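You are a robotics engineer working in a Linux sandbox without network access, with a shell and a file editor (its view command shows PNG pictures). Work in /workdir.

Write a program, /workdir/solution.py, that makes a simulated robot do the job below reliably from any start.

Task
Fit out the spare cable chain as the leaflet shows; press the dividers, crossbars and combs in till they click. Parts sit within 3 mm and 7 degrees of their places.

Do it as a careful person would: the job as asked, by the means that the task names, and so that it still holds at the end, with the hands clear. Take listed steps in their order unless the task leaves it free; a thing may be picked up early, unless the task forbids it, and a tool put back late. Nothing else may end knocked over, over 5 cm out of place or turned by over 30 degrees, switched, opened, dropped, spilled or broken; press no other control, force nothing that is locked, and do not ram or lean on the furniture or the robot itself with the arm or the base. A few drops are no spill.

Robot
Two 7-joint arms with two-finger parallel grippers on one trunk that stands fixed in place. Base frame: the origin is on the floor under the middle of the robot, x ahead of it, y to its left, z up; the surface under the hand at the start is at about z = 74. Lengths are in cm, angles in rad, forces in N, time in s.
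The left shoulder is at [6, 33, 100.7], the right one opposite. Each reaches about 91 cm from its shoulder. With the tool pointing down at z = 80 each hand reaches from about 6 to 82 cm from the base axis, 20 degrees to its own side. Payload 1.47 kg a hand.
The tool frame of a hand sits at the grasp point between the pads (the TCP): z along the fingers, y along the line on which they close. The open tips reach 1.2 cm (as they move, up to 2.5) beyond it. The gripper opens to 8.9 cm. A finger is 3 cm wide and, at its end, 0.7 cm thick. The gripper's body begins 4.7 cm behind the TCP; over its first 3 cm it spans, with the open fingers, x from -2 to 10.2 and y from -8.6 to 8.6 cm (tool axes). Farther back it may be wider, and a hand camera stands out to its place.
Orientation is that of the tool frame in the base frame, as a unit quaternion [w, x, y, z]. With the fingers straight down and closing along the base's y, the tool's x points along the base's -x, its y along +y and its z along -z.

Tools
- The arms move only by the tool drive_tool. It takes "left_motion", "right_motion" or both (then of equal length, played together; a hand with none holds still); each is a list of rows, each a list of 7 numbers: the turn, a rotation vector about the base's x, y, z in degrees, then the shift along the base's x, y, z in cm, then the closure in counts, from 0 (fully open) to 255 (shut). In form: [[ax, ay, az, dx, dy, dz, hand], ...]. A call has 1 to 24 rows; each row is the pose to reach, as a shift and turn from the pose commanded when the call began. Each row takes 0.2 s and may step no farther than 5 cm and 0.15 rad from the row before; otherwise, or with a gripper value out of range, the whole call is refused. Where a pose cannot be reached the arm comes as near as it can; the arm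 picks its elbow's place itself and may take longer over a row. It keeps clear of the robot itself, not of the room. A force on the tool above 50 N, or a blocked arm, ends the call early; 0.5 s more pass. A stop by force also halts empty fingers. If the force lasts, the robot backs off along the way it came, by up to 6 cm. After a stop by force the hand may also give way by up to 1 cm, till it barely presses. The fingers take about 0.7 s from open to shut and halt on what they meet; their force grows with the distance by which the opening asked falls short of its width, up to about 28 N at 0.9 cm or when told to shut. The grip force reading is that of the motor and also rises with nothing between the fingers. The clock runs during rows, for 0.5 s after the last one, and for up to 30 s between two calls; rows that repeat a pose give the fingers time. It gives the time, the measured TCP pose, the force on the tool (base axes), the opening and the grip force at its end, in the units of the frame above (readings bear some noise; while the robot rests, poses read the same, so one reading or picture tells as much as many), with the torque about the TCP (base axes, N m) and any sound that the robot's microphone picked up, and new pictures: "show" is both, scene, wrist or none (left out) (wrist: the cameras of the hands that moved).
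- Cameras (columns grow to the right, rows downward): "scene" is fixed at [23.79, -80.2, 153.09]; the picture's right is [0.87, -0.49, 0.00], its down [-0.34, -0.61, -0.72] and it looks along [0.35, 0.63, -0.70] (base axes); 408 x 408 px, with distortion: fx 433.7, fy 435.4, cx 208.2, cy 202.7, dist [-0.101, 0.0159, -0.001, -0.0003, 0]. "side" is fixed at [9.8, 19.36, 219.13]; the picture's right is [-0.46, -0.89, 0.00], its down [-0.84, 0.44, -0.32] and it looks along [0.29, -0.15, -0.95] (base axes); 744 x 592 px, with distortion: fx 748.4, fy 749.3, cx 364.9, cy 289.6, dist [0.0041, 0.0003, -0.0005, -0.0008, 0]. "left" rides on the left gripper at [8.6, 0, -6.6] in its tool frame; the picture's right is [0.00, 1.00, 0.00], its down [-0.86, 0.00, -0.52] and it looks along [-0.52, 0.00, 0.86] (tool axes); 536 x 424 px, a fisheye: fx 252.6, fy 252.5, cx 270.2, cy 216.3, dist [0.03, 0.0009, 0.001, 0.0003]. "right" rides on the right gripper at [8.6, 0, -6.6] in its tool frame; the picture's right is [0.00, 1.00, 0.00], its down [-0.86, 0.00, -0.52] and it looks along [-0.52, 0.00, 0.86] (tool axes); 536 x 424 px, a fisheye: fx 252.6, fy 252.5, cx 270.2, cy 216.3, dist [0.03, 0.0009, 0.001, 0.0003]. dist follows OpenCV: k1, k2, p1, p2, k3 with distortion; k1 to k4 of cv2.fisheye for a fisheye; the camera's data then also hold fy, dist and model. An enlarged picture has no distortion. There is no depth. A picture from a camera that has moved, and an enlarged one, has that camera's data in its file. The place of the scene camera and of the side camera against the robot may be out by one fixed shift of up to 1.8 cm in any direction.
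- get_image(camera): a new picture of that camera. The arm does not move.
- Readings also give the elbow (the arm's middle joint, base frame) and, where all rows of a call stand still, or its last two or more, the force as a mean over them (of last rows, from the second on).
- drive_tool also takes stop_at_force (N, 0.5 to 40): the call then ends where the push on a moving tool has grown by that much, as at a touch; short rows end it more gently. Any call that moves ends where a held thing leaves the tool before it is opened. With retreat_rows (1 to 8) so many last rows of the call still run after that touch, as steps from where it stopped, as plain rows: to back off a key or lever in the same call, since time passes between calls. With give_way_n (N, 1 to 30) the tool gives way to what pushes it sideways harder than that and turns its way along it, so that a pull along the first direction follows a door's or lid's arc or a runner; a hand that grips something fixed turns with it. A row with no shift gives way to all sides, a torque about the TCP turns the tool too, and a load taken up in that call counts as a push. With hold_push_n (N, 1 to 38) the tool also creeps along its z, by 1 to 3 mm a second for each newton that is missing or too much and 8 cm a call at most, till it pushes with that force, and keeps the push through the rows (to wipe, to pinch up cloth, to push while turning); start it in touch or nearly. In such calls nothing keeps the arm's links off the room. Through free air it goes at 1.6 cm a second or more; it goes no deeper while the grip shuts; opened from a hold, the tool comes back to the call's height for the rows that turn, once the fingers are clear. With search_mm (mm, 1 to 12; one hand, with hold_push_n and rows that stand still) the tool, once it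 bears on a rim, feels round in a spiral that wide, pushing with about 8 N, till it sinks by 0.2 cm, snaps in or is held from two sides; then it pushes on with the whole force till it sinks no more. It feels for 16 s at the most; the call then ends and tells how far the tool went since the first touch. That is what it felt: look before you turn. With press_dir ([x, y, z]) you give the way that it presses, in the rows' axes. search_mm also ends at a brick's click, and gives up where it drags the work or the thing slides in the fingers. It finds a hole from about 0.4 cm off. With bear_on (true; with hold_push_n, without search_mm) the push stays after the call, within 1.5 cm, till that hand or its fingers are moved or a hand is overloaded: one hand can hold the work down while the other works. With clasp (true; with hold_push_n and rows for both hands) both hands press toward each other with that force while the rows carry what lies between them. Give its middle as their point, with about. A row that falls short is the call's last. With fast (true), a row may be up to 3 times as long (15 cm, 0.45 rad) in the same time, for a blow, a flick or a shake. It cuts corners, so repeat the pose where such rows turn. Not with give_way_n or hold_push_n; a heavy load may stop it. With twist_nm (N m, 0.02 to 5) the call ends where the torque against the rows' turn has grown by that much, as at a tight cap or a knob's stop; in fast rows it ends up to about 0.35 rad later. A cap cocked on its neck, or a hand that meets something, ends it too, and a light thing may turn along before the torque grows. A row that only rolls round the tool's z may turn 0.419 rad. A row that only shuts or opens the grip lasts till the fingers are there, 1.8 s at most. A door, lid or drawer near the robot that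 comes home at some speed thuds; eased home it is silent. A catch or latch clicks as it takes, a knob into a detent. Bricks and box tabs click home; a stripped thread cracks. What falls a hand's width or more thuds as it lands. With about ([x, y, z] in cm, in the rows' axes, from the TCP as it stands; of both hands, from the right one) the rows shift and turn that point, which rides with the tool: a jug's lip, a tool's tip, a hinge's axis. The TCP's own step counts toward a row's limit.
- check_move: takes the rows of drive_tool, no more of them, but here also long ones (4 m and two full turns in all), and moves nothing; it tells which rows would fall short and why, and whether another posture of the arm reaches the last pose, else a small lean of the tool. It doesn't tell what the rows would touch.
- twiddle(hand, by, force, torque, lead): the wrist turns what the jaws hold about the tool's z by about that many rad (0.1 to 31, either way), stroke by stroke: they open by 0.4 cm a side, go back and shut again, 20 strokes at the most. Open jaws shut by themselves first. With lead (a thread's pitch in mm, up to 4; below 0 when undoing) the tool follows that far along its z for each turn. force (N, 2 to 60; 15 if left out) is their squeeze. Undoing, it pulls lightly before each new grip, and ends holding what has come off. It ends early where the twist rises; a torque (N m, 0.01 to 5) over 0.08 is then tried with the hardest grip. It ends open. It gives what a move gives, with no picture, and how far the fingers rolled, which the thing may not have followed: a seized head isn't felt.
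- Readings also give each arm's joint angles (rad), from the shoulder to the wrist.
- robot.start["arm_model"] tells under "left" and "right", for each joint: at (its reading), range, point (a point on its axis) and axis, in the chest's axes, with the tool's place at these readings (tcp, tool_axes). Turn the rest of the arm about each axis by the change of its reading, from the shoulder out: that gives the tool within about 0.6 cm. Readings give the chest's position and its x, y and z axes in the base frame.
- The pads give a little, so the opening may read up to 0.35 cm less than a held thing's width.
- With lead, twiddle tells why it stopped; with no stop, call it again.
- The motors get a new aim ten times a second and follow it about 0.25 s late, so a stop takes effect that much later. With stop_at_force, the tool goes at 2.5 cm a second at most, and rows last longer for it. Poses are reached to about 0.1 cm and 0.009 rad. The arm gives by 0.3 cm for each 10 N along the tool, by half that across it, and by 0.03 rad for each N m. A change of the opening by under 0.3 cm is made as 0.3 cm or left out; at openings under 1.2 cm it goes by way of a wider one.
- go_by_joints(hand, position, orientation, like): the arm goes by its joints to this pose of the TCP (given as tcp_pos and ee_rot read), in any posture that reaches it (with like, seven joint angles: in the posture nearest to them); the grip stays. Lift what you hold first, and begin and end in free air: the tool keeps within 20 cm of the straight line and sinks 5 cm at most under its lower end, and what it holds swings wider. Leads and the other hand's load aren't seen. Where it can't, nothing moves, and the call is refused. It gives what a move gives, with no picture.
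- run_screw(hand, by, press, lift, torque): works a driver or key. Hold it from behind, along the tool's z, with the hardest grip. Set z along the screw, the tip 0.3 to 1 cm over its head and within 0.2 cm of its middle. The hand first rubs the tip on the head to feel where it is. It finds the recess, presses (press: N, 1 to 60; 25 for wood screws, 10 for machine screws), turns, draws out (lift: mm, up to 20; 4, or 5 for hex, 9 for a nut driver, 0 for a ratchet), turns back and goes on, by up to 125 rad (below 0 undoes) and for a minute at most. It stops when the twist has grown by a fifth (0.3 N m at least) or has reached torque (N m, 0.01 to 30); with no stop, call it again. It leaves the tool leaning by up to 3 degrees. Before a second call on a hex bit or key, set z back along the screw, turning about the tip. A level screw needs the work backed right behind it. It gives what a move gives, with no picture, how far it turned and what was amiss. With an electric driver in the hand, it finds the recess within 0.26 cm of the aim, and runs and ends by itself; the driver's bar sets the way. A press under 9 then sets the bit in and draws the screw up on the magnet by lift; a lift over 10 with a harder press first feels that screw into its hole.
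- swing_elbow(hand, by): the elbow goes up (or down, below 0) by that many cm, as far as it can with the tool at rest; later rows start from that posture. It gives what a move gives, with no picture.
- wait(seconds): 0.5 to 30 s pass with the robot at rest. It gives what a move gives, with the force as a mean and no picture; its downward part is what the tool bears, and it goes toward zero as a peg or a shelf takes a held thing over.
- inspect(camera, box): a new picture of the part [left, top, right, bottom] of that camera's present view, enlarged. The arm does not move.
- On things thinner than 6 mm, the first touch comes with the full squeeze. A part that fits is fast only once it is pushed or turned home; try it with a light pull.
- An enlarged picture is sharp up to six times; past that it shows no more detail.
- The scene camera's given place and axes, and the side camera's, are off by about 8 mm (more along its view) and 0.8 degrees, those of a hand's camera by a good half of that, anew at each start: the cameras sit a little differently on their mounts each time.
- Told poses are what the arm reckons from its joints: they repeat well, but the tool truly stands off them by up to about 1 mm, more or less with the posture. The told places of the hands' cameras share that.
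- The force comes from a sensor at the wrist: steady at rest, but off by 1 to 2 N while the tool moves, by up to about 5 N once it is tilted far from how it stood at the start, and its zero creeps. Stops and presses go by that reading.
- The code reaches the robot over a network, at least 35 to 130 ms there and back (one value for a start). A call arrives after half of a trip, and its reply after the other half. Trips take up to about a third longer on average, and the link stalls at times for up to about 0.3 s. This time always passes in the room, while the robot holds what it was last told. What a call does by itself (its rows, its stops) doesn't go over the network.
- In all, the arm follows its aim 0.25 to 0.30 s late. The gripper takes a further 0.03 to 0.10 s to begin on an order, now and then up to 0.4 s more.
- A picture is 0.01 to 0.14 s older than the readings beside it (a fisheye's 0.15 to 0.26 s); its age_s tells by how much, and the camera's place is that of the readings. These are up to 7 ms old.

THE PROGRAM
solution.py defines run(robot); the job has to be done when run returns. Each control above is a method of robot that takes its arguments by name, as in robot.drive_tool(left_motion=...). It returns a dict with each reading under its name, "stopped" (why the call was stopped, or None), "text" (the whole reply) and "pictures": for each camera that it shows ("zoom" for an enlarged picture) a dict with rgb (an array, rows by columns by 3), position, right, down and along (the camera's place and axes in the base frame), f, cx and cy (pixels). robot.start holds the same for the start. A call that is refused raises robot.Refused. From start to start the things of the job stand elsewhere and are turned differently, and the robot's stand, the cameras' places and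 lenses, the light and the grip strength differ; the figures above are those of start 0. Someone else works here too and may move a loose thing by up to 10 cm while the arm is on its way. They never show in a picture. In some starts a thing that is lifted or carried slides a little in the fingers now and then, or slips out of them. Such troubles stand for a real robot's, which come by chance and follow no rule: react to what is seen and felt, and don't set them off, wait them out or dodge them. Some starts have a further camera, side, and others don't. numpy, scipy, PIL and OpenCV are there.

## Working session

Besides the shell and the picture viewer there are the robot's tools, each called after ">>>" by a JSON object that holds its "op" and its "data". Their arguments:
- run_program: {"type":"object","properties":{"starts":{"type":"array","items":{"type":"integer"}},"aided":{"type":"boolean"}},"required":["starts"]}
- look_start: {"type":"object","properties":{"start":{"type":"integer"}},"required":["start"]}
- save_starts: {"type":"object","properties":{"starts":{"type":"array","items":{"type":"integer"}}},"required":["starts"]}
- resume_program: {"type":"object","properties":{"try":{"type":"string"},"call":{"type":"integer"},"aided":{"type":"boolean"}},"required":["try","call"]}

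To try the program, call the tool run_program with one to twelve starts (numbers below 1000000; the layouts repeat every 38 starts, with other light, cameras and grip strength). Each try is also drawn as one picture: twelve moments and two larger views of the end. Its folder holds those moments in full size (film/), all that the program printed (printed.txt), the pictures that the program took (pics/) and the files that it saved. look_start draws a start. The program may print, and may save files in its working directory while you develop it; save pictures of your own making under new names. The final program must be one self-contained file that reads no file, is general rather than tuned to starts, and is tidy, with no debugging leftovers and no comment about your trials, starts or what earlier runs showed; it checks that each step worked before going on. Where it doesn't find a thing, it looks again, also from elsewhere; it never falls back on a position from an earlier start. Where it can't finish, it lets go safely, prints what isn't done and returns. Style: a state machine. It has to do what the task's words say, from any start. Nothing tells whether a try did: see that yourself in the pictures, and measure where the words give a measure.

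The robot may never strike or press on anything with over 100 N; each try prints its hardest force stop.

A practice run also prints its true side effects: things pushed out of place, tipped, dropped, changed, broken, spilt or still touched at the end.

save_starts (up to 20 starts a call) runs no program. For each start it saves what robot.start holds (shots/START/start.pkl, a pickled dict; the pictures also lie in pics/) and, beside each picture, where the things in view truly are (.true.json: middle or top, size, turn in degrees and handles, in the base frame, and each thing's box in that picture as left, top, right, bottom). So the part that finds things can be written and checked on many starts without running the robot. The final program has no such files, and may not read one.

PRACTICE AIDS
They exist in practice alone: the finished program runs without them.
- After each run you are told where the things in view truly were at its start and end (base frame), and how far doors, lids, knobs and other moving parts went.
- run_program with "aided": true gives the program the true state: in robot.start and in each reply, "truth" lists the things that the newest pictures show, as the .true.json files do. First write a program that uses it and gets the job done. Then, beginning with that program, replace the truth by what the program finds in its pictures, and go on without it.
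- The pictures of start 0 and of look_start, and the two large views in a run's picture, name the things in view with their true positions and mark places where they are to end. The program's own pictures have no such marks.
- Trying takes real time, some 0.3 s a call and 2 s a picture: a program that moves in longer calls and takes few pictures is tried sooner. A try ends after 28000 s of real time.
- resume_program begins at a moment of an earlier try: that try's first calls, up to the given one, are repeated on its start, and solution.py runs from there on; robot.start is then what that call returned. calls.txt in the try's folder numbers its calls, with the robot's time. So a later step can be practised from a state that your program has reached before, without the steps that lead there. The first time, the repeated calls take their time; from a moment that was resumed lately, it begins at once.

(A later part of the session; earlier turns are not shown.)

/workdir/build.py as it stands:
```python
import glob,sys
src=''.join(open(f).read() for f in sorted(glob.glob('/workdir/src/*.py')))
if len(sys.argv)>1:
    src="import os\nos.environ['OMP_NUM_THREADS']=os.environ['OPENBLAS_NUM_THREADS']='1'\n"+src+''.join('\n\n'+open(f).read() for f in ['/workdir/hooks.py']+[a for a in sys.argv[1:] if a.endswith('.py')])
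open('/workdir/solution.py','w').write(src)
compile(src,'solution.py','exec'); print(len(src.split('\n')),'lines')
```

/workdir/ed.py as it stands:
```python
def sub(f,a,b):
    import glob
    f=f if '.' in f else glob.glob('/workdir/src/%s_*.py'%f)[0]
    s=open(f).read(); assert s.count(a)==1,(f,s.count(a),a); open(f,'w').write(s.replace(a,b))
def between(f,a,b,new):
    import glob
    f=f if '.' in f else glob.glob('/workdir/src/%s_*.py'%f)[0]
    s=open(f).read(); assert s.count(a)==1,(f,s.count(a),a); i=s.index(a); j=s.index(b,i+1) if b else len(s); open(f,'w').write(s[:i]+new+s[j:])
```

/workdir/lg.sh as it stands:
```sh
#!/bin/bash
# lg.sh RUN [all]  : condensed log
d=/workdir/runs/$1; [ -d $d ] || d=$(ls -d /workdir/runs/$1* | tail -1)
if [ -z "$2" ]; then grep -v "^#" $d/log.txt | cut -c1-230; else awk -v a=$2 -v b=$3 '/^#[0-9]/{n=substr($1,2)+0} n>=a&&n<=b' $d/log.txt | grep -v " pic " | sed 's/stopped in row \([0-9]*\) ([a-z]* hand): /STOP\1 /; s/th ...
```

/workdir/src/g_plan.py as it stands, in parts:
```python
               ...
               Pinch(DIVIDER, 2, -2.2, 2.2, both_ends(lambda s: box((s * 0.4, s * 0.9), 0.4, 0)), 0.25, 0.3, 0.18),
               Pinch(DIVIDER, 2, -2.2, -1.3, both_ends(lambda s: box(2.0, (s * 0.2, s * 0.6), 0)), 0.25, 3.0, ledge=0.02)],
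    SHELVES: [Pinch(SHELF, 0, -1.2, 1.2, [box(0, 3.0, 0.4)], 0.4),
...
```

```bash
cd /workdir && ./lg.sh 024_start24 183 215; ./lg.sh 024_start24 | tail -n +12 | cut -c1-170 | head -50
```

```text
#184 214 go_by r 0  [59.23, -3.96, 89.01] F [0.0, 0.1, -0.3] w 0.0 21.1 
#185 215 drive r 2  [59.21, -3.94, 88.99] F [-0.3, 0.0, 0.0] w 2.21 0.1 
#186 216 drive r 1  [59.2, -3.94, 86.77] F [0.0, 0.2, -0.3] w 2.21 0.0 
    verify 0.87 n267 d[ 0.04 -0.02  0.  ] r[-0.1 -0.3 -0.2] truth-d [ 0.02 -0.05  0.12] tilt 111 (0.1s)
#189 218 drive r 2  [59.2, -6.06, 81.15] F [0.1, 0.1, -0.2] w 2.21 0.1 
#190 221 drive r 10 {sf: 5} [59.14, -7.05, 78.43] F [-0.4, 0.1, 0.5] w 2.21 0.1 
#191 222 drive r 3 {sf: 3} [59.15, -7.04, 78.42] F [-0.2, -0.1, 0.8] w 2.21 0.0 STOP3 force
#192 224 drive r 2  [59.15, -7.03, 78.45] F [-0.3, 0.0, 0.8] w 0.88 28.4 
#193 226 drive r 8 {sf: 12} [59.11, -7.05, 82.35] F [-0.1, 0.0, -0.3] w 0.88 28.3 
#194 227 drive r 2  [59.14, -7.0, 88.98] F [-0.1, 0.3, 0.2] w 0.88 27.7 
== measure divider call 194 cpu 2 setbacks 0
    see 0.77 n157 d[-0.01  0.03 -0.05] r[-0.3 -0.1  0.9] hold [-1.27 -1.73  2.76] truth-d [0.04 0.03 0.14] tilt 111 (0.2s)
== hand_over divider call 196 cpu 2 setbacks 0
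#197 231 go_by r 0  [44.8, -3.35, 91.59] F [0.3, 0.0, 0.9] w 0.88 28.0 
    see 0.71 n157 d[ 0.    0.02 -0.04] r[-0.4 -0.4  0.6] hold [-1.25 -1.75  2.77] truth-d [ 0.06 -0.02  0.01] tilt 83 (0.1s)
#200 234 drive l 2  [36.02, 40.02, 99.99] F [0.1, -0.3, -0.2] w 1.45 0.0 
#201 237 go_by l 0  [50.14, 15.06, 95.21] F [-0.9, 1.4, 0.6] w 1.45 0.1 
#202 238 drive l 3  [48.96, 5.75, 94.56] F [-0.5, 1.5, 0.3] w 1.45 0.0 
#205 240 drive l 1  [47.72, 4.32, 93.8] F [-0.9, 1.6, 0.4] w 1.45 0.0 
#206 243 drive l 11 {sf: 5} [45.95, 2.14, 92.79] F [-0.6, 1.7, 0.5] w 1.45 0.1 
#207 245 drive l 2  [45.92, 2.13, 92.78] F [-0.9, 1.6, 0.5] w 0.4 25.9 
#208 246 drive r 2  [44.82, -3.35, 91.58] F [0.2, -0.6, 1.1] w 1.95 0.1 
#209 247 drive r 2  [48.51, -7.62, 93.64] F [0.1, 0.1, 1.1] w 1.95 0.1 
#210 248 drive r 3  [48.53, -15.62, 93.67] F [0.0, -0.5, 0.9] w 1.95 0.0 
#211 250 go_by r 0  [35.93, -40.05, 99.95] F [-0.3, 0.2, 0.1] w 1.95 0.1 
== measure divider call 211 cpu 2 setbacks 0
    see 0.81 n124 d[-0.03  0.01  0.07] r[-0.  -6.4  0. ] hold [0.27 0.01 3.06] truth-d [0.05 0.06 0.06] tilt 83 (0.1s)
== carry divider call 213 cpu 3 setbacks 0
#214 253 go_by l 0  [54.49, 9.13, 97.95] F [-0.3, 0.8, -0.1] w 0.4 25.6 
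#215 255 go_by l 0  [63.08, 16.13, 88.98] F [-0.1, -0.4, -0.2] w 0.4 26.5 
== align divider call 215 cpu 3 setbacks 0
== align divider call 215 cpu 3 setbacks 0
    refit_chain True 0.45 n318 moved [ 0.06 -0.11 -0.  ] now [61.32  9.95 73.99] r[ 0.  -0.   0.4] (0.1s)
    see 0.68 n127 d[0.   0.01 0.  ] r[ 0.   0.2 -0. ] hold [0.27 0.02 3.06] truth-d [ 0.08 -0.02  0.13] tilt 6 (0.1s)
    refit_chain True 0.49 n307 moved [ 0.05  0.02 -0.01] now [61.37  9.97 73.98] r[-0.   0.   0.3] (0.1s)
== insert divider call 222 cpu 3 setbacks 0
== press divider call 226 cpu 3 setbacks 0
== let_go divider call 233 cpu 3 setbacks 0
== check divider call 236 cpu 3 setbacks 0
    verify 0.84 n219 d[ 0.12  0.01 -0.01] r[-0.1  0.3  0. ] truth-d [0.04 0.01 0.08] tilt 0 (0.0s)
== choose divider call 239 cpu 3 setbacks 0
== locate divider call 239 cpu 3 setbacks 0
    relocate True 0.73 d[-0.04  0.37 -0.05] r[-88.8 154.9 -22.4] at [35.92  0.37 74.43] tilt 97 truth-d [ 0.08  0.03 -0.03] tilt 97 (0.6s)
== decide divider call 248 cpu 4 setbacks 0
    pick right pass pinch0 cost 4.2 gap 1.3 tilt 1 bite 0.93 (7.9s)
== pick divider call 248 cpu 12 setbacks 0
    verify 0.78 n233 d[ 0.03 -0.02 -0.  ] r[-0.1 -0.2  0.1] truth-d [ 0.05  0.04 -0.03] tilt 97 (0.0s)
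== measure divider call 258 cpu 12 setbacks 0
    see 0.82 n222 d[-0.01  0.03  0.01] r[0.2 0.  0.1] hold [ 2.37 -0.    2.23] truth-d [-0.   -0.01  0.  ] tilt 97 (0.0s)
== hand_over divider call 260 cpu 12 setbacks 0
    see 0.73 n222 d[-0.    0.02  0.01] r[0.  0.  0.2] hold [ 2.37 -0.01  2.23] truth-d [ 0.01  0.03 -0.03] tilt 71 (0.1s)
== measure divider call 275 cpu 13 setbacks 0
    see 0.80 n80 d[-0.05  0.01  0.01] r[ 0.1 -2.5 -0. ] hold [-0.05  0.01  2.38] truth-d [ 0.05 -0.    0.08] tilt 71 (0.1s)
== carry divider call 277 cpu 13 setbacks 0
== align divider call 278 cpu 13 setbacks 0
    refit_chain True 0.62 n327 moved [0.03 0.01 0.  ] now [61.4   9.98 73.98] r[0.  0.  0.3] (0.1s)
    see 0.61 n82 d[-0.01  0.01 -0.01] r[-0.   0.1 -0. ] hold [-0.01  0.01  2.36] truth-d [ 0.11  0.09 -0.02] tilt 2 (0.1s)
    refit_chain True 0.57 n320 moved [ 0.01 -0.02  0.01] now [61.41  9.96 74.  ] r[0.  0.  0.3] (0.1s)
== insert divider call 285 cpu 13 setbacks 0
== press divider call 287 cpu 13 setbacks 0
== let_go divider call 292 cpu 13 setbacks 0
== check divider call 295 cpu 13 setbacks 0
    verify 0.89 n237 d[ 0.06  0.08 -0.06] r[-0.3  0.1 -0.1] truth-d [ 0.05 -0.03  0.11] tilt 0 (0.0s)
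== choose divider call 298 cpu 14 setbacks 0
== locate divider call 298 cpu 14 setbacks 0
    relocate True 0.72 d[ 0.06  0.03 -0.01] r[0.  0.  1.7] at [48.14 -0.48 74.47] tilt 97 truth-d [ 0.06 -0.02 -0.07] tilt 97 (0.6s)
== decide divider call 308 cpu 15 setbacks 0
    pick right pass pinch0 cost 4.2 gap 1.3 tilt 1 bite 0.93 (6.0s)
== pick divider call 308 cpu 21 setbacks 0
    verify 0.78 n264 d[ 0.01 -0.01 -0.06] r[-0.1 -0.1 -0. ] truth-d [ 0.05 -0.01 -0.01] tilt 97 (0.0s)
== measure divider call 318 cpu 21 setbacks 0
    see 0.73 n214 d[-0.   -0.08 -0.01] r[0.4 0.  0. ] hold [-2.37 -0.02  2.28] truth-d [ 0.04 -0.06  0.08] tilt 97 (0.1s)
== hand_over divider call 320 cpu 21 setbacks 0
    see 0.65 n213 d[-0.01 -0.06 -0.01] r[ 0.2 -0.   0. ] hold [-2.38 -0.    2.28] truth-d [-0.05 -0.08 -0.06] tilt 71 (0.1s)
== measure divider call 335 cpu 21 setbacks 0
STOPPED
!! Not done: 2 x divider
!! Not done: 2 x shelf
!! Not done: 5 x crossbar
!! Not done: 2 x comb
END cpu 21 calls 335 pics 26 clicks 2
```

```bash
cd /workdir && python - <<'EOF'
from ed import *
sub('g','0.25, 3.0, ledge=0.02','0.25, 2.0, ledge=0.02')
EOF
python build.py dev
```

```text
2426 lines
```

>>> {"op": "run_program", "data": {"starts": [0,4,24,20,34,36], "aided": true}}

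```text
start 0: the program ran to its end; ended at 1434 s after 1079 calls; force stops 0; side effects: none; picture: runs/025_start0/film.png
truly, at the start (base frame, cm): chain shelf middle [73.6, -27.3, 76.1], turned -90.0 degrees; chain shelf middle [73.7, -33.9, 76.1], turned -90.0 degrees; chain divider middle [61.2, -19.3, 75.6], turned 101.0 degrees; chain divider middle [71.5, -49.0, 74.4], turned 37.0 degrees; chain divider middle [43.2, -42.5, 74.4], turned -123.0 degrees; chain divider middle [63.6, -3.2, 75.7], turned -112.0 degrees; chain crossbar middle [62.2, 34.1, 74.7], turned -1.0 degrees; chain crossbar middle [48.9, -1.3, 74.7], turned -27.0 degrees; chain crossbar middle [88.8, 26.5, 74.7], turned -128.0 degrees; chain crossbar middle [35.4, 15.5, 74.7], turned -162.0 degrees; chain crossbar middle [44.0, 35.5, 74.7], turned -7.0 degrees; tie comb middle [71.2, 34.7, 74.6], turned 68.0 degrees; tie comb middle [78.6, 21.8, 74.6], turned 139.0 degrees; divider holder middle [66.9, -30.6, 74.9], turned -90.0 degrees
truly, at the end (base frame, cm): chain shelf middle [61.5, 6.2, 77.4], turned -90.0 degrees; chain shelf middle [61.5, -6.2, 77.4], turned 90.0 degrees; chain divider middle [63.3, -6.2, 76.8], turned 90.0 degrees; chain divider middle [59.7, 6.2, 76.8], turned -90.0 degrees; chain divider middle [59.7, -6.2, 76.8], turned 90.0 degrees; chain divider middle [63.3, 6.2, 76.8], turned -90.0 degrees; chain crossbar middle [61.5, 6.2, 79.1], turned -90.0 degrees; chain crossbar middle [61.5, -6.2, 79.1], turned -90.0 degrees; chain crossbar middle [61.5, 12.4, 79.1], turned 90.0 degrees; chain crossbar middle [61.5, -12.4, 79.1], turned 90.0 degrees; chain crossbar middle [61.5, 0.0, 79.1], turned -90.0 degrees; tie comb middle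 [61.5, 18.7, 76.5], turned -90.0 degrees; tie comb middle [61.5, -18.7, 76.5], turned 89.0 degrees; divider holder middle [66.9, -30.6, 74.9], turned -90.0 degrees
decide: no way to get at the divider
decide: no way to get at the divider

start 4: the program ran to its end; ended at 1143 s after 914 calls; force stops 0; side effects: none; picture: runs/025_start4/film.png
truly, at the start (base frame, cm): chain shelf middle [63.3, -23.4, 76.1], turned -92.0 degrees; chain shelf middle [63.1, -30.0, 76.1], turned -92.0 degrees; chain divider middle [67.2, -34.9, 75.1], turned -84.0 degrees; chain divider middle [56.2, -37.4, 74.4], turned -74.0 degrees; chain divider middle [72.8, -25.8, 74.4], turned 127.0 degrees; chain divider middle [62.9, -19.3, 75.5], turned -38.0 degrees; chain crossbar middle [37.6, 34.9, 74.7], turned 102.0 degrees; chain crossbar middle [39.1, 20.6, 74.7], turned -67.0 degrees; chain crossbar middle [87.4, 30.6, 74.7], turned -19.0 degrees; chain crossbar middle [69.9, 31.2, 74.7], turned -145.0 degrees; chain crossbar middle [69.6, 44.0, 74.7], turned 13.0 degrees; tie comb middle [54.1, 37.7, 74.6], turned 4.0 degrees; tie comb middle [42.8, 5.5, 74.6], turned -62.0 degrees; divider holder middle [56.4, -26.5, 74.9], turned -92.0 degrees
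truly, at the end (base frame, cm): chain shelf middle [56.6, 11.2, 77.4], turned -90.0 degrees; chain shelf middle [56.5, -1.2, 77.4], turned -90.0 degrees; chain divider middle [54.7, 11.2, 76.8], turned -90.0 degrees; chain divider middle [58.3, -1.2, 76.8], turned -90.0 degrees; chain divider middle [58.3, 11.2, 76.8], turned -90.0 degrees; chain divider middle [54.7, -1.2, 76.8], turned -90.0 degrees; chain crossbar middle [56.5, -7.4, 79.1], turned 90.0 degrees; chain crossbar middle [56.5, 5.0, 79.1], turned -90.0 degrees; chain crossbar middle [56.5, 11.2, 79.1], turned -90.0 degrees; chain crossbar middle [56.5, 17.4, 79.1], turned -90.0 degrees; chain crossbar middle [56.5, -1.2, 79.1], turned 90.0 degrees; tie comb middle [56.5, -13.7, 76.5], turned -90.0 degrees; tie comb middle [56.5, 23.7, 76.5], turned -90.0 degrees; divider holder middle [56.4, -26.5, 74.9], turned -92.0 degrees
align: the right arm was stopped: stopped in row 2 (right hand): the held thing left the tool; the commanded pose is now the measured one
pick: the jaws shut to 0.0 cm on the comb, not to 3.8
locate: the comb is not where it was

start 24: the program ran to its end; ended at 1098 s after 869 calls; force stops 0; side effects: none; picture: runs/025_start24/film.png
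truly, at the start (base frame, cm): chain shelf middle [61.1, -24.4, 76.1], turned -102.0 degrees; chain shelf middle [59.7, -30.8, 76.1], turned -102.0 degrees; chain divider middle [60.6, -3.0, 75.6], turned -162.0 degrees; chain divider middle [48.2, -0.5, 74.4], turned -121.0 degrees; chain divider middle [58.2, -6.7, 75.3], turned 179.0 degrees; chain divider middle [70.3, -15.3, 74.4], turned -150.0 degrees; chain crossbar middle [85.7, 42.8, 74.7], turned 17.0 degrees; chain crossbar middle [34.6, 38.5, 74.7], turned -36.0 degrees; chain crossbar middle [48.7, 36.0, 74.7], turned -81.0 degrees; chain crossbar middle [73.2, 32.4, 74.7], turned 25.0 degrees; chain crossbar middle [76.5, 47.4, 74.7], turned -2.0 degrees; tie comb middle [40.6, 12.8, 74.6], turned -140.0 degrees; tie comb middle [87.8, -25.7, 74.6], turned 154.0 degrees; divider holder middle [53.8, -26.2, 74.9], turned -102.0 degrees
truly, at the end (base frame, cm): chain shelf middle [61.4, 3.8, 77.4], turned -90.0 degrees; chain shelf middle [61.4, 16.2, 77.4], turned -90.0 degrees; chain divider middle [63.3, 3.8, 76.8], turned -90.0 degrees; chain divider middle [59.7, 16.2, 76.8], turned 90.0 degrees; chain divider middle [63.3, 16.2, 76.8], turned -90.0 degrees; chain divider middle [59.7, 3.8, 76.8], turned -90.0 degrees; chain crossbar middle [61.5, 10.0, 79.1], turned -90.0 degrees; chain crossbar middle [61.5, 3.8, 79.1], turned -90.0 degrees; chain crossbar middle [61.5, 22.4, 79.1], turned -90.0 degrees; chain crossbar middle [61.5, -2.4, 79.1], turned 90.0 degrees; chain crossbar middle [61.5, 16.2, 79.1], turned -90.0 degrees; tie comb middle [61.5, 28.7, 76.5], turned 90.0 degrees; tie comb middle [61.5, -8.7, 76.5], turned 89.0 degrees; divider holder middle [53.8, -26.2, 74.9],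 turned -102.0 degrees

start 20: the program ran to its end; ended at 1050 s after 878 calls; force stops 0; side effects: none; picture: runs/025_start20/film.png
truly, at the start (base frame, cm): chain shelf middle [76.8, -36.2, 76.1], turned -89.0 degrees; chain shelf middle [76.9, -42.8, 76.1], turned -89.0 degrees; chain divider middle [71.0, -23.5, 74.6], turned -112.0 degrees; chain divider middle [49.6, -6.4, 74.4], turned 151.0 degrees; chain divider middle [64.0, -31.1, 75.5], turned -38.0 degrees; chain divider middle [63.3, -21.3, 75.6], turned -144.0 degrees; chain crossbar middle [53.9, 30.6, 74.7], turned 16.0 degrees; chain crossbar middle [45.8, 3.3, 74.7], turned 134.0 degrees; chain crossbar middle [72.9, 19.0, 74.7], turned -166.0 degrees; chain crossbar middle [87.5, 25.9, 74.7], turned 20.0 degrees; chain crossbar middle [73.8, 32.9, 74.7], turned 58.0 degrees; tie comb middle [79.1, -25.0, 74.6], turned -32.0 degrees; tie comb middle [63.0, 9.2, 75.8], turned -20.0 degrees
truly, at the end (base frame, cm): chain shelf middle [61.5, 1.2, 77.4], turned -90.0 degrees; chain shelf middle [61.6, -11.2, 77.4], turned -90.0 degrees; chain divider middle [59.7, -11.2, 76.8], turned -90.0 degrees; chain divider middle [63.3, 1.2, 76.8], turned -90.0 degrees; chain divider middle [59.7, 1.2, 76.8], turned 90.0 degrees; chain divider middle [63.3, -11.2, 76.8], turned 90.0 degrees; chain crossbar middle [61.5, -5.0, 79.1], turned -90.0 degrees; chain crossbar middle [61.5, -11.2, 79.1], turned 90.0 degrees; chain crossbar middle [61.5, 7.4, 79.1], turned -90.0 degrees; chain crossbar middle [61.5, -17.4, 79.1], turned 90.0 degrees; chain crossbar middle [61.5, 1.2, 79.1], turned 90.0 degrees; tie comb middle [61.5, 13.7, 76.5], turned -90.0 degrees; tie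 comb middle [61.5, -23.7, 76.5], turned -90.0 degrees; divider holder middle [70.0, -39.5, 74.9], turned -89.0 degrees
hand_over: the left arm was stopped: stopped in row 1 (right hand): the held thing left the tool; the commanded pose is now the measured one

start 34: the program ran to its end; ended at 1084 s after 894 calls; force stops 0; side effects: none; picture: runs/025_start34/film.png
truly, at the start (base frame, cm): chain shelf middle [77.4, -12.0, 76.1], turned -89.0 degrees; chain shelf middle [77.5, -18.6, 76.1], turned -89.0 degrees; chain divider middle [70.5, 13.3, 74.6], turned -158.0 degrees; chain divider middle [62.1, -33.3, 74.4], turned -171.0 degrees; chain divider middle [50.5, -28.2, 74.4], turned 39.0 degrees; chain divider middle [58.5, 3.9, 75.5], turned -10.0 degrees; chain crossbar middle [42.4, 40.8, 74.7], turned -72.0 degrees; chain crossbar middle [55.3, 47.9, 74.7], turned -46.0 degrees; chain crossbar middle [46.8, 59.4, 74.7], turned -102.0 degrees; chain crossbar middle [43.0, 23.0, 74.7], turned -99.0 degrees; chain crossbar middle [71.1, 57.9, 74.7], turned 136.0 degrees; tie comb middle [89.1, 43.9, 74.6], turned 91.0 degrees; tie comb middle [46.7, 12.2, 74.6], turned 25.0 degrees
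truly, at the end (base frame, cm): chain shelf middle [61.6, 21.2, 77.4], turned 91.0 degrees; chain shelf middle [61.5, 8.8, 77.4], turned -90.0 degrees; chain divider middle [59.7, 8.8, 76.8], turned -90.0 degrees; chain divider middle [59.7, 21.2, 76.8], turned 90.0 degrees; chain divider middle [63.3, 21.2, 76.8], turned 90.0 degrees; chain divider middle [63.3, 8.8, 76.8], turned 90.0 degrees; chain crossbar middle [61.5, 27.4, 79.1], turned -90.0 degrees; chain crossbar middle [61.5, 21.2, 79.1], turned -90.0 degrees; chain crossbar middle [61.5, 8.8, 79.1], turned -90.0 degrees; chain crossbar middle [61.5, 15.0, 79.1], turned -90.0 degrees; chain crossbar middle [61.5, 2.6, 79.1], turned 90.0 degrees; tie comb middle [61.5, -3.7, 76.5], turned 90.0 degrees; tie comb middle [61.5, 33.7, 76.5], turned 89.0 degrees
pick: the jaws shut to 0.0 cm on the divider, not to 0.9
measure: the divider is not seen in the hand
survey: the left arm was stopped: stopped (left hand): the held thing left the tool; the commanded pose is now the measured one

start 36: the program ran to its end; ended at 1157 s after 915 calls; force stops 0; side effects: none; picture: runs/025_start36/film.png
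truly, at the start (base frame, cm): chain shelf middle [59.4, -21.1, 76.1], turned -82.0 degrees; chain shelf middle [60.3, -27.7, 76.1], turned -82.0 degrees; chain divider middle [54.7, 1.6, 75.6], turned -30.0 degrees; chain divider middle [70.8, -16.6, 74.4], turned -80.0 degrees; chain divider middle [57.6, -13.0, 75.6], turned -78.0 degrees; chain divider middle [62.6, -42.4, 74.4], turned -86.0 degrees; chain crossbar middle [40.7, 28.9, 74.7], turned 67.0 degrees; chain crossbar middle [76.7, 19.0, 74.7], turned -7.0 degrees; chain crossbar middle [54.6, 44.3, 74.7], turned -33.0 degrees; chain crossbar middle [64.5, 33.1, 74.7], turned 29.0 degrees; chain crossbar middle [84.9, 33.7, 74.7], turned 25.0 degrees; tie comb middle [42.2, 5.0, 74.6], turned -54.0 degrees; tie comb middle [85.6, -27.9, 74.6], turned -30.0 degrees; divider holder middle [53.1, -25.4, 74.9], turned -82.0 degrees; comb holder middle [71.0, 5.0, 74.8], turned -90.0 degrees
truly, at the end (base frame, cm): chain shelf middle [56.6, 11.2, 77.4], turned 90.0 degrees; chain shelf middle [56.5, -1.2, 77.4], turned -90.0 degrees; chain divider middle [58.3, -1.2, 76.8], turned 90.0 degrees; chain divider middle [54.7, 11.2, 76.8], turned 90.0 degrees; chain divider middle [58.3, 11.2, 76.8], turned -90.0 degrees; chain divider middle [54.7, -1.2, 76.8], turned 90.0 degrees; chain crossbar middle [56.5, -7.4, 79.1], turned 90.0 degrees; chain crossbar middle [56.5, 11.2, 79.1], turned -90.0 degrees; chain crossbar middle [56.5, 5.0, 79.1], turned -90.0 degrees; chain crossbar middle [56.5, 17.4, 79.1], turned 90.0 degrees; chain crossbar middle [56.5, -1.2, 79.1], turned 90.0 degrees; tie comb middle [56.5, 23.7, 76.5], turned -90.0 degrees; tie comb middle [56.5, -13.7, 76.5], turned 90.0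 degrees; divider holder middle [53.1, -25.4, 74.9], turned -82.0 degrees
pick: the comb is caught or has slipped
```

```bash
cd /workdir && cat > sb.sh <<'EOF'
#!/bin/bash
# sb.sh RUN [before] [after]: context of setbacks
./lg.sh $1 | cut -c1-175 | grep -B${2:-4} -A${3:-3} '^!!'
EOF
chmod +x sb.sh; ./lg.sh 025_start0 | grep -n -E "nudge|pick [lrN]|relocate|!!|== (lay|survey)" | head -60 | cut -c1-165; echo; ./sb.sh 025_start34 6 9
```

```text
2:== survey  call 24 cpu 1 setbacks 0
7:    relocate True 0.77 d[-0.26 -0.06 -0.02] r[0.  0.  0.2] at [ 61.38 -19.14  75.65] tilt 97 truth-d [-0.18 -0.16 -0.05] tilt 97 (0.4s)
9:    pick right lay pinch0 cost 8.7 gap 1.3 tilt 1 bite 0.93 (1.2s)
14:== lay divider call 94 cpu 19 setbacks 0
18:    relocate True 0.82 d[-0.19  0.13 -0.7 ] r[-159.6   77.3   23.3] at [63.69 -3.03 75.7 ] tilt 83 truth-d [-0.09 -0.17  0.  ] tilt 82 (0.4s)
20:    pick None (0.0s)
21:    nudge ('cost 2.7', 'right', array([ 0.5, -1.9]), 'tilt 2', 'moves', array([-0.1, -2.3]), 'turn 19') (2.9s)
22:== nudge divider call 107 cpu 23 setbacks 0.5
26:    relocate True 0.82 d[ 0.01  1.98 -0.66] r[ 2.3 -0.8 -9.6] at [63.58 -2.98 75.69] tilt 83 truth-d [ 0.02 -0.22 -0.09] tilt 83 (0.7s)
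28:    pick None (0.0s)
29:    nudge ('cost 2.7', 'right', array([ 0., -2.]), 'tilt 6', 'moves', array([-0.5, -1.5]), 'turn 16') (2.6s)
30:== nudge divider call 129 cpu 27 setbacks 1.0
34:    relocate True 0.84 d[ 0.29  1.02 -0.77] r[ -2.2 -13.8  -4.4] at [63.39 -3.38 75.32] tilt 97 truth-d [-0.09 -0.22 -0.02] tilt 97 (0.7s)
36:    pick None (0.0s)
37:    nudge ('cost 3.1', 'right', array([ 1.7, -1. ]), 'tilt 1', 'moves', array([ 0.6, -1. ]), 'turn 10') (2.4s)
38:== nudge divider call 150 cpu 30 setbacks 1.5
42:    relocate True 0.81 d[-0.35  0.92 -0.33] r[ 1.7 -0.  -1.1] at [63.65 -3.43 75.3 ] tilt 97 truth-d [-0.05 -0.17 -0.  ] tilt 98 (0.7s)
44:    pick None (0.0s)
45:    nudge ('cost 8.3', 'left', array([ 1. , -1.7]), 'tilt 19', 'moves', array([-0.7, -1.6]), 'turn 17') (2.1s)
46:== nudge divider call 172 cpu 33 setbacks 2.0
50:    relocate True 0.81 d[ 0.35  0.52 -0.31] r[0.1 0.3 7.5] at [63.76 -3.46 75.25] tilt 97 truth-d [ 0.04 -0.24  0.05] tilt 98 (0.7s)
52:    pick None (0.0s)
53:    nudge ('cost 5.5', 'left', array([ 0., -4.]), 'tilt 6', 'moves', array([-1.4, -4.2]), 'turn 67') (2.0s)
54:== nudge divider call 196 cpu 36 setbacks 2.5
58:    relocate True 0.78 d[ 0.47  1.27 -0.36] r[ 0.7  0.1 19.9] at [63.83 -3.42 75.13] tilt 97 truth-d [-0.03 -0.28  0.17] tilt 98 (0.7s)
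60:    pick None (0.0s)
61:    nudge ('cost 6.9', 'right', array([ 0., -2.]), 'tilt 13', 'moves', array([ 0. , -1.1]), 'turn 4') (1.5s)
62:== nudge divider call 220 cpu 39 setbacks 3.0
66:    relocate True 0.82 d[ 0.14  0.77 -0.27] r[-1.6 -0.4 -3.3] at [63.97 -3.52 75.28] tilt 97 truth-d [-0.07 -0.28  0.02] tilt 97 (0.7s)
68:    pick None (0.0s)
69:    nudge ('cost 9.8', 'left', array([-0.5, -1.9]), 'tilt 7', 'moves', array([-0.2, -1. ]), 'turn 3') (2.1s)
70:== nudge divider call 241 cpu 42 setbacks 3.5
74:    relocate True 0.82 d[ 0.16  0.24 -0.1 ] r[-0.2  0.1 -2.1] at [64.08 -3.5  75.27] tilt 97 truth-d [-0.08 -0.2   0.03] tilt 97 (0.7s)
76:    pick None (0.0s)
77:    nudge ('cost 7.2', 'left', array([-0.5, -1.9]), 'tilt 12', 'moves', array([-0.1, -0.7]), 'turn 15') (1.8s)
78:== nudge divider call 265 cpu 45 setbacks 4.0
82:    relocate True 0.83 d[ 0.14  0.41 -0.17] r[ 0.3  0.3 -6.6] at [64.18 -3.53 75.2 ] tilt 97 truth-d [ 0.02 -0.27  0.1 ] tilt 97 (0.7s)
84:    pick None (0.0s)
85:    nudge None (1.4s)
86:!! decide: no way to get at the divider
90:    relocate True 0.82 d[ 0.01 -0.03  0.08] r[-0.4 -0.4 -0.1] at [64.19 -3.56 75.28] tilt 97 truth-d [ 0.01 -0.24  0.02] tilt 97 (0.6s)
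92:    pick None (0.0s)
93:    nudge ('cost 28.9', 'left', array([-1.7,  1. ]), 'tilt 2', 'moves', array([-0.1,  0.5]), 'turn 13') (1.6s)
94:== nudge divider call 298 cpu 50 setbacks 5.5
98:    relocate True 0.81 d[ 0.04 -0.   -0.14] r[ 4.1 -0.4 10.4] at [64.11 -3.09 75.14] tilt 97 truth-d [-0.01 -0.21  0.06] tilt 98 (0.7s)
100:    pick None (0.0s)
101:    nudge None (1.3s)
102:!! decide: no way to get at the divider
107:    relocate True 0.80 d[ 0.03 -0.01  0.02] r[-0.1 -0.1 -0. ] at [64.13 -3.1  75.16] tilt 97 truth-d [-0.03 -0.2   0.04] tilt 98 (0.7s)
109:    pick None (0.0s)
110:    nudge ('cost 30.6', 'right', array([ 1. , -1.7]), 'tilt 12', 'moves', array([ 0.1, -0. ]), 'turn 3') (1.4s)
111:== nudge divider call 329 cpu 55 setbacks 7.0
115:    relocate True 0.80 d[-0.12  0.23 -0.28] r[18.3  0.7  1.8] at [64.14 -2.9  74.88] tilt 97 truth-d [-0.04 -0.2  -0.08] tilt 97 (0.4s)
117:    pick right lay pinch0 cost 19.2 gap 0.5 tilt 0 bite 0.24 (0.3s)
118:    nudge None (0.9s)
123:== lay divider call 362 cpu 57 setbacks 7.5
125:    relocate True 0.88 d[-0.24  0.14 -0.01] r[ 0.1 -0.   0.1] at [35.75 -9.85 74.46] tilt 97 truth-d [ 0.15 -0.15 -0.06] tilt 97 (0.2s)
127:    pick right pass pinch0 cost 4.2 gap 1.3 tilt 1 bite 0.93 (7.6s)
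148:    relocate True 0.81 d[-0.3  -0.1  -0.01] r[-0.   0.  -1.4] at [ 71.65 -48.93  74.46] tilt 97 truth-d [-0.15 -0.07 -0.06] tilt 97 (0.2s)
150:    pick right pass pinch0 cost 4.1 gap 1.3 tilt 1 bite 0.93 (3.4s)

    relocate True 0.77 d[-0.05 -0.09 -0.07] r[-6.2  9.1  0. ] at [70.48 13.12 74.45] tilt 97 truth-d [0.02 0.18 0.15] tilt 91 (0.6s)
== decide divider call 261 cpu 29 setbacks 0
    pick left lay pinch4 cost 14.0 gap 1.3 tilt 7 bite 0.24 (0.3s)
    nudge ('cost 27.0', 'left', array([0., 8.]), 'tilt 4', 'moves', array([-1.1,  7.3]), 'turn 6') (1.2s)
== pick divider call 261 cpu 30 setbacks 0
    verify 0.70 n271 d[-0.04  0.02 -0.  ] r[0.4 0.3 0.8] truth-d [0.06 0.16 0.15] tilt 91 (0.0s)
!! pick: the jaws shut to 0.0 cm on the divider, not to 0.9
== recover divider call 271 cpu 30 setbacks 1
== locate divider call 273 cpu 30 setbacks 1
    refit_chain True 0.89 n386 moved [-0.01 -0.01  0.01] now [61.43 14.93 73.99] r[-0.  0. -0.] (0.1s)
    relocate True 0.78 d[-0.   -0.08 -0.  ] r[4.8 4.7 0.3] at [70.48 13.05 74.44] tilt 91 truth-d [0.12 0.05 0.16] tilt 91 (0.6s)
== decide divider call 280 cpu 31 setbacks 1
    pick left lay pinch4 cost 14.4 gap 1.3 tilt 3 bite 0.24 (0.3s)
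    nudge ('cost 2.9', 'left', array([ 0., -2.]), 'tilt 0', 'moves', array([ 0.4, -0.7]), 'turn 19') (1.1s)
== nudge divider call 280 cpu 33 setbacks 1
    verify 0.82 n265 d[ 0.04  0.12 -0.06] r[ 0.4 -0.1  0.2] truth-d [ 0.08 -0.07  0.21] tilt 91 (0.0s)
--
    pick left lay pinch4 cost 14.3 gap 1.3 tilt 7 bite 0.24 (0.3s)
    nudge ('cost 26.1', 'left', array([0., 4.]), 'tilt 9', 'moves', array([0.5, 3.3]), 'turn 2') (1.2s)
== pick divider call 303 cpu 35 setbacks 1.5
    verify 0.84 n247 d[0.08 0.05 0.  ] r[0.1 0.1 0.3] truth-d [ 0.08  0.03 -0.03] tilt 97 (0.0s)
== measure divider call 314 cpu 35 setbacks 1.5
    see 0.36 n173 d[-0.    0.   -0.01] r[ 0.1  0.  -0.1] hold [-0.2   1.75  2.68] truth-d [-7.24 -3.8  -9.33] tilt 0 (0.2s)
!! measure: the divider is not seen in the hand
== recover divider call 316 cpu 35 setbacks 2.5
== choose  call 316 cpu 35 setbacks 2.5
== survey  call 316 cpu 35 setbacks 2.5
!! survey: the left arm was stopped: stopped (left hand): the held thing left the tool; the commanded pose is now the measured one
== recover  call 317 cpu 36 setbacks 3.5
== choose  call 317 cpu 36 setbacks 3.5
== survey  call 317 cpu 36 setbacks 3.5
    update ('[61.41 14.94 73.98] r[-0.  0. -0.]', 16, 'leafl [94.1 14.2 74.1] 0.70 | divid [ 70.6 -15.4  74. ] 0.81 | comb  [76.4 14.9 74. ] 0.53 | shelf [ 77.3 -12.   76.1] 0
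== choose  call 366 cpu 38 setbacks 3.5
== locate divider call 366 cpu 38 setbacks 3.5
    refit_chain True 0.74 n357 moved [-0.02  0.03  0.01] now [61.4  14.98 73.99] r[-0.  0. -0.] (0.1s)
    relocate True 0.81 d[-0.09 -0.04  0.26] r[  62.8 -166.4  -21.7] at [70.87 -2.06 74.43] tilt 97 truth-d [ 0.13  0.06 -0.03] tilt 97 (0.7s)
== decide divider call 373 cpu 39 setbacks 3.5
```

```bash
cd /workdir && ./lg.sh 025_start34 262 272 | cut -c1-200;  ./lg.sh 025_start34 304 318| cut -c1-250; echo;  ./lg.sh 025_start0 108 245 | grep -E "sf: [36]|nudge \(" | cut -c1-170
```

```text
#262 299 go_by l 0  [70.59, 12.83, 89.01] F [0.0, 0.0, -1.2] w 1.08 0.1 
#263 300 drive l 2  [70.59, 12.85, 88.97] F [0.2, -0.1, -0.8] w 2.21 0.2 
#264 302 drive l 1  [70.59, 12.84, 86.38] F [0.2, 0.1, -0.7] w 2.21 0.0 
    verify 0.70 n271 d[-0.04  0.02 -0.  ] r[0.4 0.3 0.8] truth-d [0.06 0.16 0.15] tilt 91 (0.0s)
#267 305 drive l 2  [70.92, 12.21, 80.31] F [-0.2, -0.1, -0.2] w 2.21 0.1 
#268 308 drive l 11 {sf: 5} [71.03, 11.83, 77.43] F [0.0, -0.3, 0.1] w 2.21 0.1 
#269 309 drive l 3 {sf: 3} [71.03, 11.84, 77.43] F [-0.1, 0.3, 0.3] w 2.21 0.1 STOP3 force
#270 311 drive l 2  [71.05, 11.86, 77.55] F [-0.2, -0.1, 2.2] w 0.0 19.1 
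#271 312 drive l 2  [71.02, 11.87, 77.44] F [0.0, 0.0, -0.3] w 2.21 0.0 
!! pick: the jaws shut to 0.0 cm on the divider, not to 0.9
== recover divider call 271 cpu 30 setbacks 1
#272 313 drive l 4  [70.92, 12.21, 80.43] F [0.1, 0.1, 0.1] w 2.21 0.0 
#304 358 go_by l 0  [70.34, 12.16, 88.98] F [0.0, -0.2, -0.5] w 0.0 20.2 
#305 359 drive l 2  [70.34, 12.15, 88.98] F [0.1, -0.5, -0.7] w 2.21 0.0 
#306 360 drive l 1  [70.29, 12.2, 86.3] F [-0.2, -0.2, -0.8] w 2.21 0.1 
    verify 0.84 n247 d[0.08 0.05 0.  ] r[0.1 0.1 0.3] truth-d [ 0.08  0.03 -0.03] tilt 97 (0.0s)
#309 362 drive l 2  [70.48, 11.46, 80.39] F [0.1, -0.1, 1.1] w 2.21 0.0 
#310 365 drive l 11 {sf: 5} [70.52, 11.16, 77.33] F [-0.1, -0.6, -0.4] w 2.21 0.0 
#311 366 drive l 3 {sf: 3} [70.52, 11.15, 77.31] F [0.1, -0.2, 0.3] w 2.21 0.0 STOP3 force
#312 368 drive l 2  [70.51, 11.15, 77.31] F [-0.1, -0.3, -0.2] w 0.89 25.3 
#313 370 drive l 8 {sf: 12} [70.46, 11.18, 81.34] F [-0.1, -0.1, -0.4] w 0.84 24.8 
#314 371 drive l 3  [70.44, 11.18, 89.03] F [0.0, 0.0, -0.3] w 0.84 25.2 
== measure divider call 314 cpu 35 setbacks 1.5
#315 wait heard: thud
    see 0.36 n173 d[-0.    0.   -0.01] r[ 0.1  0.  -0.1] hold [-0.2   1.75  2.68] truth-d [-7.24 -3.8  -9.33] tilt 0 (0.2s)
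!! measure: the divider is not seen in the hand
== recover divider call 316 cpu 35 setbacks 2.5
== choose  call 316 cpu 35 setbacks 2.5
== survey  call 316 cpu 35 setbacks 2.5
#317 373 go_by l 0  [70.44, 11.18, 89.0] F [-0.2, 0.1, -0.5] w 0.0 20.7 stopped (left hand): the held thing left the tool
!! survey: the left arm was stopped: stopped (left hand): the held thing left the tool
== recover  call 317 cpu 36 setbacks 3.5
== choose  call 317 cpu 36 setbacks 3.5
== survey  call 317 cpu 36 setbacks 3.5
#318 377 go_by l 0  [46.99, 28.96, 104.74] F [0.3, 0.0, -0.7] w 0.0 20.4 

#115 138 drive r 5 {sf: 3} [63.27, -1.08, 78.14] F [-0.2, 0.1, 2.3] w 0.0 22.6 
#118 142 drive r 5 {sf: 6} [63.89, -2.76, 78.7] F [0.0, 0.7, 1.4] w 0.0 22.5 STOP5 force
    nudge ('cost 2.7', 'right', array([ 0., -2.]), 'tilt 6', 'moves', array([-0.5, -1.5]), 'turn 16') (2.6s)
#137 168 drive r 4 {sf: 3} [63.06, -0.12, 77.66] F [-0.3, 0.3, 0.8] w 0.0 22.1 STOP4 force
#139 171 drive r 6 {sf: 6} [63.06, -2.08, 77.87] F [-0.1, 1.5, 2.2] w 0.0 22.8 
    nudge ('cost 3.1', 'right', array([ 1.7, -1. ]), 'tilt 1', 'moves', array([ 0.6, -1. ]), 'turn 10') (2.4s)
#159 198 drive r 4 {sf: 3} [61.62, -2.34, 77.65] F [-0.4, -0.4, 1.3] w 0.0 23.6 STOP4 force
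#161 200 drive r 5 {sf: 6} [63.25, -3.28, 77.89] F [0.5, -0.1, 3.1] w 0.0 23.2 STOP5 force
    nudge ('cost 8.3', 'left', array([ 1. , -1.7]), 'tilt 19', 'moves', array([-0.7, -1.6]), 'turn 17') (2.1s)
#181 231 drive l 4 {sf: 3} [63.24, -1.85, 77.67] F [-0.6, -0.2, -0.6] w 0.0 22.4 STOP4 force
#183 234 drive l 5 {sf: 6} [63.49, -2.45, 77.9] F [-1.2, 0.8, 1.1] w 0.0 22.8 STOP4 force
    nudge ('cost 5.5', 'left', array([ 0., -4.]), 'tilt 6', 'moves', array([-1.4, -4.2]), 'turn 67') (2.0s)
#205 266 drive l 4 {sf: 3} [63.98, -2.93, 78.19] F [-0.3, -0.2, 1.2] w 0.0 22.8 
#207 269 drive l 11 {sf: 6} [63.95, -4.08, 78.5] F [-0.8, -0.3, 0.7] w 0.0 23.0 STOP6 force
    nudge ('cost 6.9', 'right', array([ 0., -2.]), 'tilt 13', 'moves', array([ 0. , -1.1]), 'turn 4') (1.5s)
#228 296 drive r 5 {sf: 3} [64.15, -1.21, 77.81] F [0.3, -0.1, 1.1] w 0.0 22.6 
#230 299 drive r 6 {sf: 6} [64.06, -2.83, 78.28] F [-1.1, -0.3, 3.4] w 0.0 22.1 STOP6 force
    nudge ('cost 9.8', 'left', array([-0.5, -1.9]), 'tilt 7', 'moves', array([-0.2, -1. ]), 'turn 3') (2.1s)
```

```bash
cd /workdir && ./sb.sh 025_start4 5 7 | grep -v -E "^== |refit" | cut -c1-190; ./sb.sh 025_start20 3 9 | cut -c1-150; ./sb.sh 025_start36 4 5 | cut -c1-150
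```

```text
    see 0.70 n82 d[-0.01 -0.   -0.01] r[ 0.  -0.2 -0. ] hold [-0.01 -0.    2.37] truth-d [ 0.08 -0.09  0.02] tilt 71 (0.1s)
    see 0.77 n78 d[-0.01 -0.01 -0.1 ] r[0.  0.7 0.1] hold [-0.01 -0.01  2.27] truth-d [ 0.02 -0.07  0.  ] tilt 0 (0.1s)
!! align: the right arm was stopped: stopped in row 2 (right hand): the held thing left the tool; the commanded pose is now the measured one
    update ('[56.49  5.06 73.98] r[ 0.  -0.   0.1]', 16, 'leafl [88.8  1.3 74. ] 0.76 | divid [ 56.5 -26.4  74. ] 0.78 | comb  [71.1  5.  74. ] 0.71 | shelf [ 63.1 -29.9  76.1
--
    relocate True 0.89 d[-0.02 -0.05 -0.01] r[-0.   0.  -0.1] at [42.73  5.49 74.61] tilt 90 truth-d [ 0.07  0.01 -0.01] tilt 90 (0.2s)
    pick right pass pinch1 cost 4.1 gap 1.3 tilt 0 bite 0.63 (4.7s)
    verify 0.91 n235 d[-0.01  0.04 -0.07] r[-0.2 -0.1  0.2] truth-d [ 0.08 -0.03  0.06] tilt 90 (0.1s)
!! pick: the jaws shut to 0.0 cm on the comb, not to 3.8
    relocate False 0.89 d[0. 0. 0.] r[0. 0. 0.] at [42.73  5.49 74.61] tilt 90 truth-d [-6.43  5.31 -0.01] tilt 90 (0.4s)
    relocate False 0.89 d[0. 0. 0.] r[0. 0. 0.] at [42.73  5.49 74.61] tilt 90 truth-d [-6.43  5.31 -0.01] tilt 90 (0.4s)
    update ('[56.59  4.93 74.02] r[ 0.  -0.  -0.1]', 16, '') (0.2s)
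!! locate: the comb is not where it was
    relocate True 0.89 d[-0.04  0.02  0.  ] r[0.  0.  0.1] at [36.26 10.78 74.6 ] tilt 90 truth-d [ 0.04  0.02 -0.  ] tilt 90 (0.3s)
    pick right pass pinch1 cost 4.1 gap 1.3 tilt 0 bite 0.63 (6.0s)
    see 0.77 n244 d[ 0.14 -0.06  0.13] r[0.  1.1 0.4] hold [ 1.39 -1.72  2.79] truth-d [0.   0.17 0.1 ] tilt 98 (0.1s)
== hand_over divider call 122 cpu 17 setbacks 0.5
    see 0.82 n244 d[ 0.11 -0.06  0.16] r[ 0.2 -0.5  0.5] hold [ 1.35 -1.72  2.82] truth-d [ 0.04  0.02 -0.02] tilt 55 (0.1s)
!! hand_over: the left arm was stopped: stopped in row 1 (right hand): the held thing left the tool; the commanded pose is now the measured one
== recover divider call 131 cpu 17 setbacks 1.5
== choose  call 131 cpu 17 setbacks 1.5
== survey  call 131 cpu 17 setbacks 1.5
    update ('[61.56 -5.06 73.97] r[ 0.  -0.  -0.3]', 16, 'leafl [95.  -4.9 74. ] 0.64 | divid [ 70.  -39.5  74. ] 0.80 | comb  [76.5 -5.1 74. ] 0.46 |
== choose  call 181 cpu 19 setbacks 1.5
== locate divider call 181 cpu 19 setbacks 1.5
    relocate True 0.80 d[-0.05 -0.1   0.01] r[ 0.   0.  -0.4] at [49.57 -6.5  74.47] tilt 97 truth-d [ 0.03  0.1  -0.07] tilt 97 (0.2s)
== decide divider call 188 cpu 20 setbacks 1.5
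    pick left pass pinch0 cost 4.1 gap 1.3 tilt 1 bite 0.93 (6.5s)
== decide comb call 732 cpu 67 setbacks 0
    pick right pass pinch2 cost 7.1 gap 1.3 tilt 60 bite 0.93 (0.8s)
== pick comb call 732 cpu 68 setbacks 0
    verify 0.86 n216 d[ 0.06  0.01 -0.01] r[-0. -0. -0.] truth-d [ 0.05 -0.12  0.04] tilt 90 (0.1s)
!! pick: the comb is caught or has slipped
== recover comb call 741 cpu 68 setbacks 1
== choose  call 743 cpu 68 setbacks 1
== survey  call 743 cpu 68 setbacks 1
    update ('[56.43  4.95 74.01] r[ 0.   0.  -0.1]', 16, 'leafl [90.1  4.5 74. ] 0.77 | divid [ 53.  -25.2  74. ] 0.77 | comb  [71.1  5.  74. ] 0.69 |
== choose  call 793 cpu 70 setbacks 1
```

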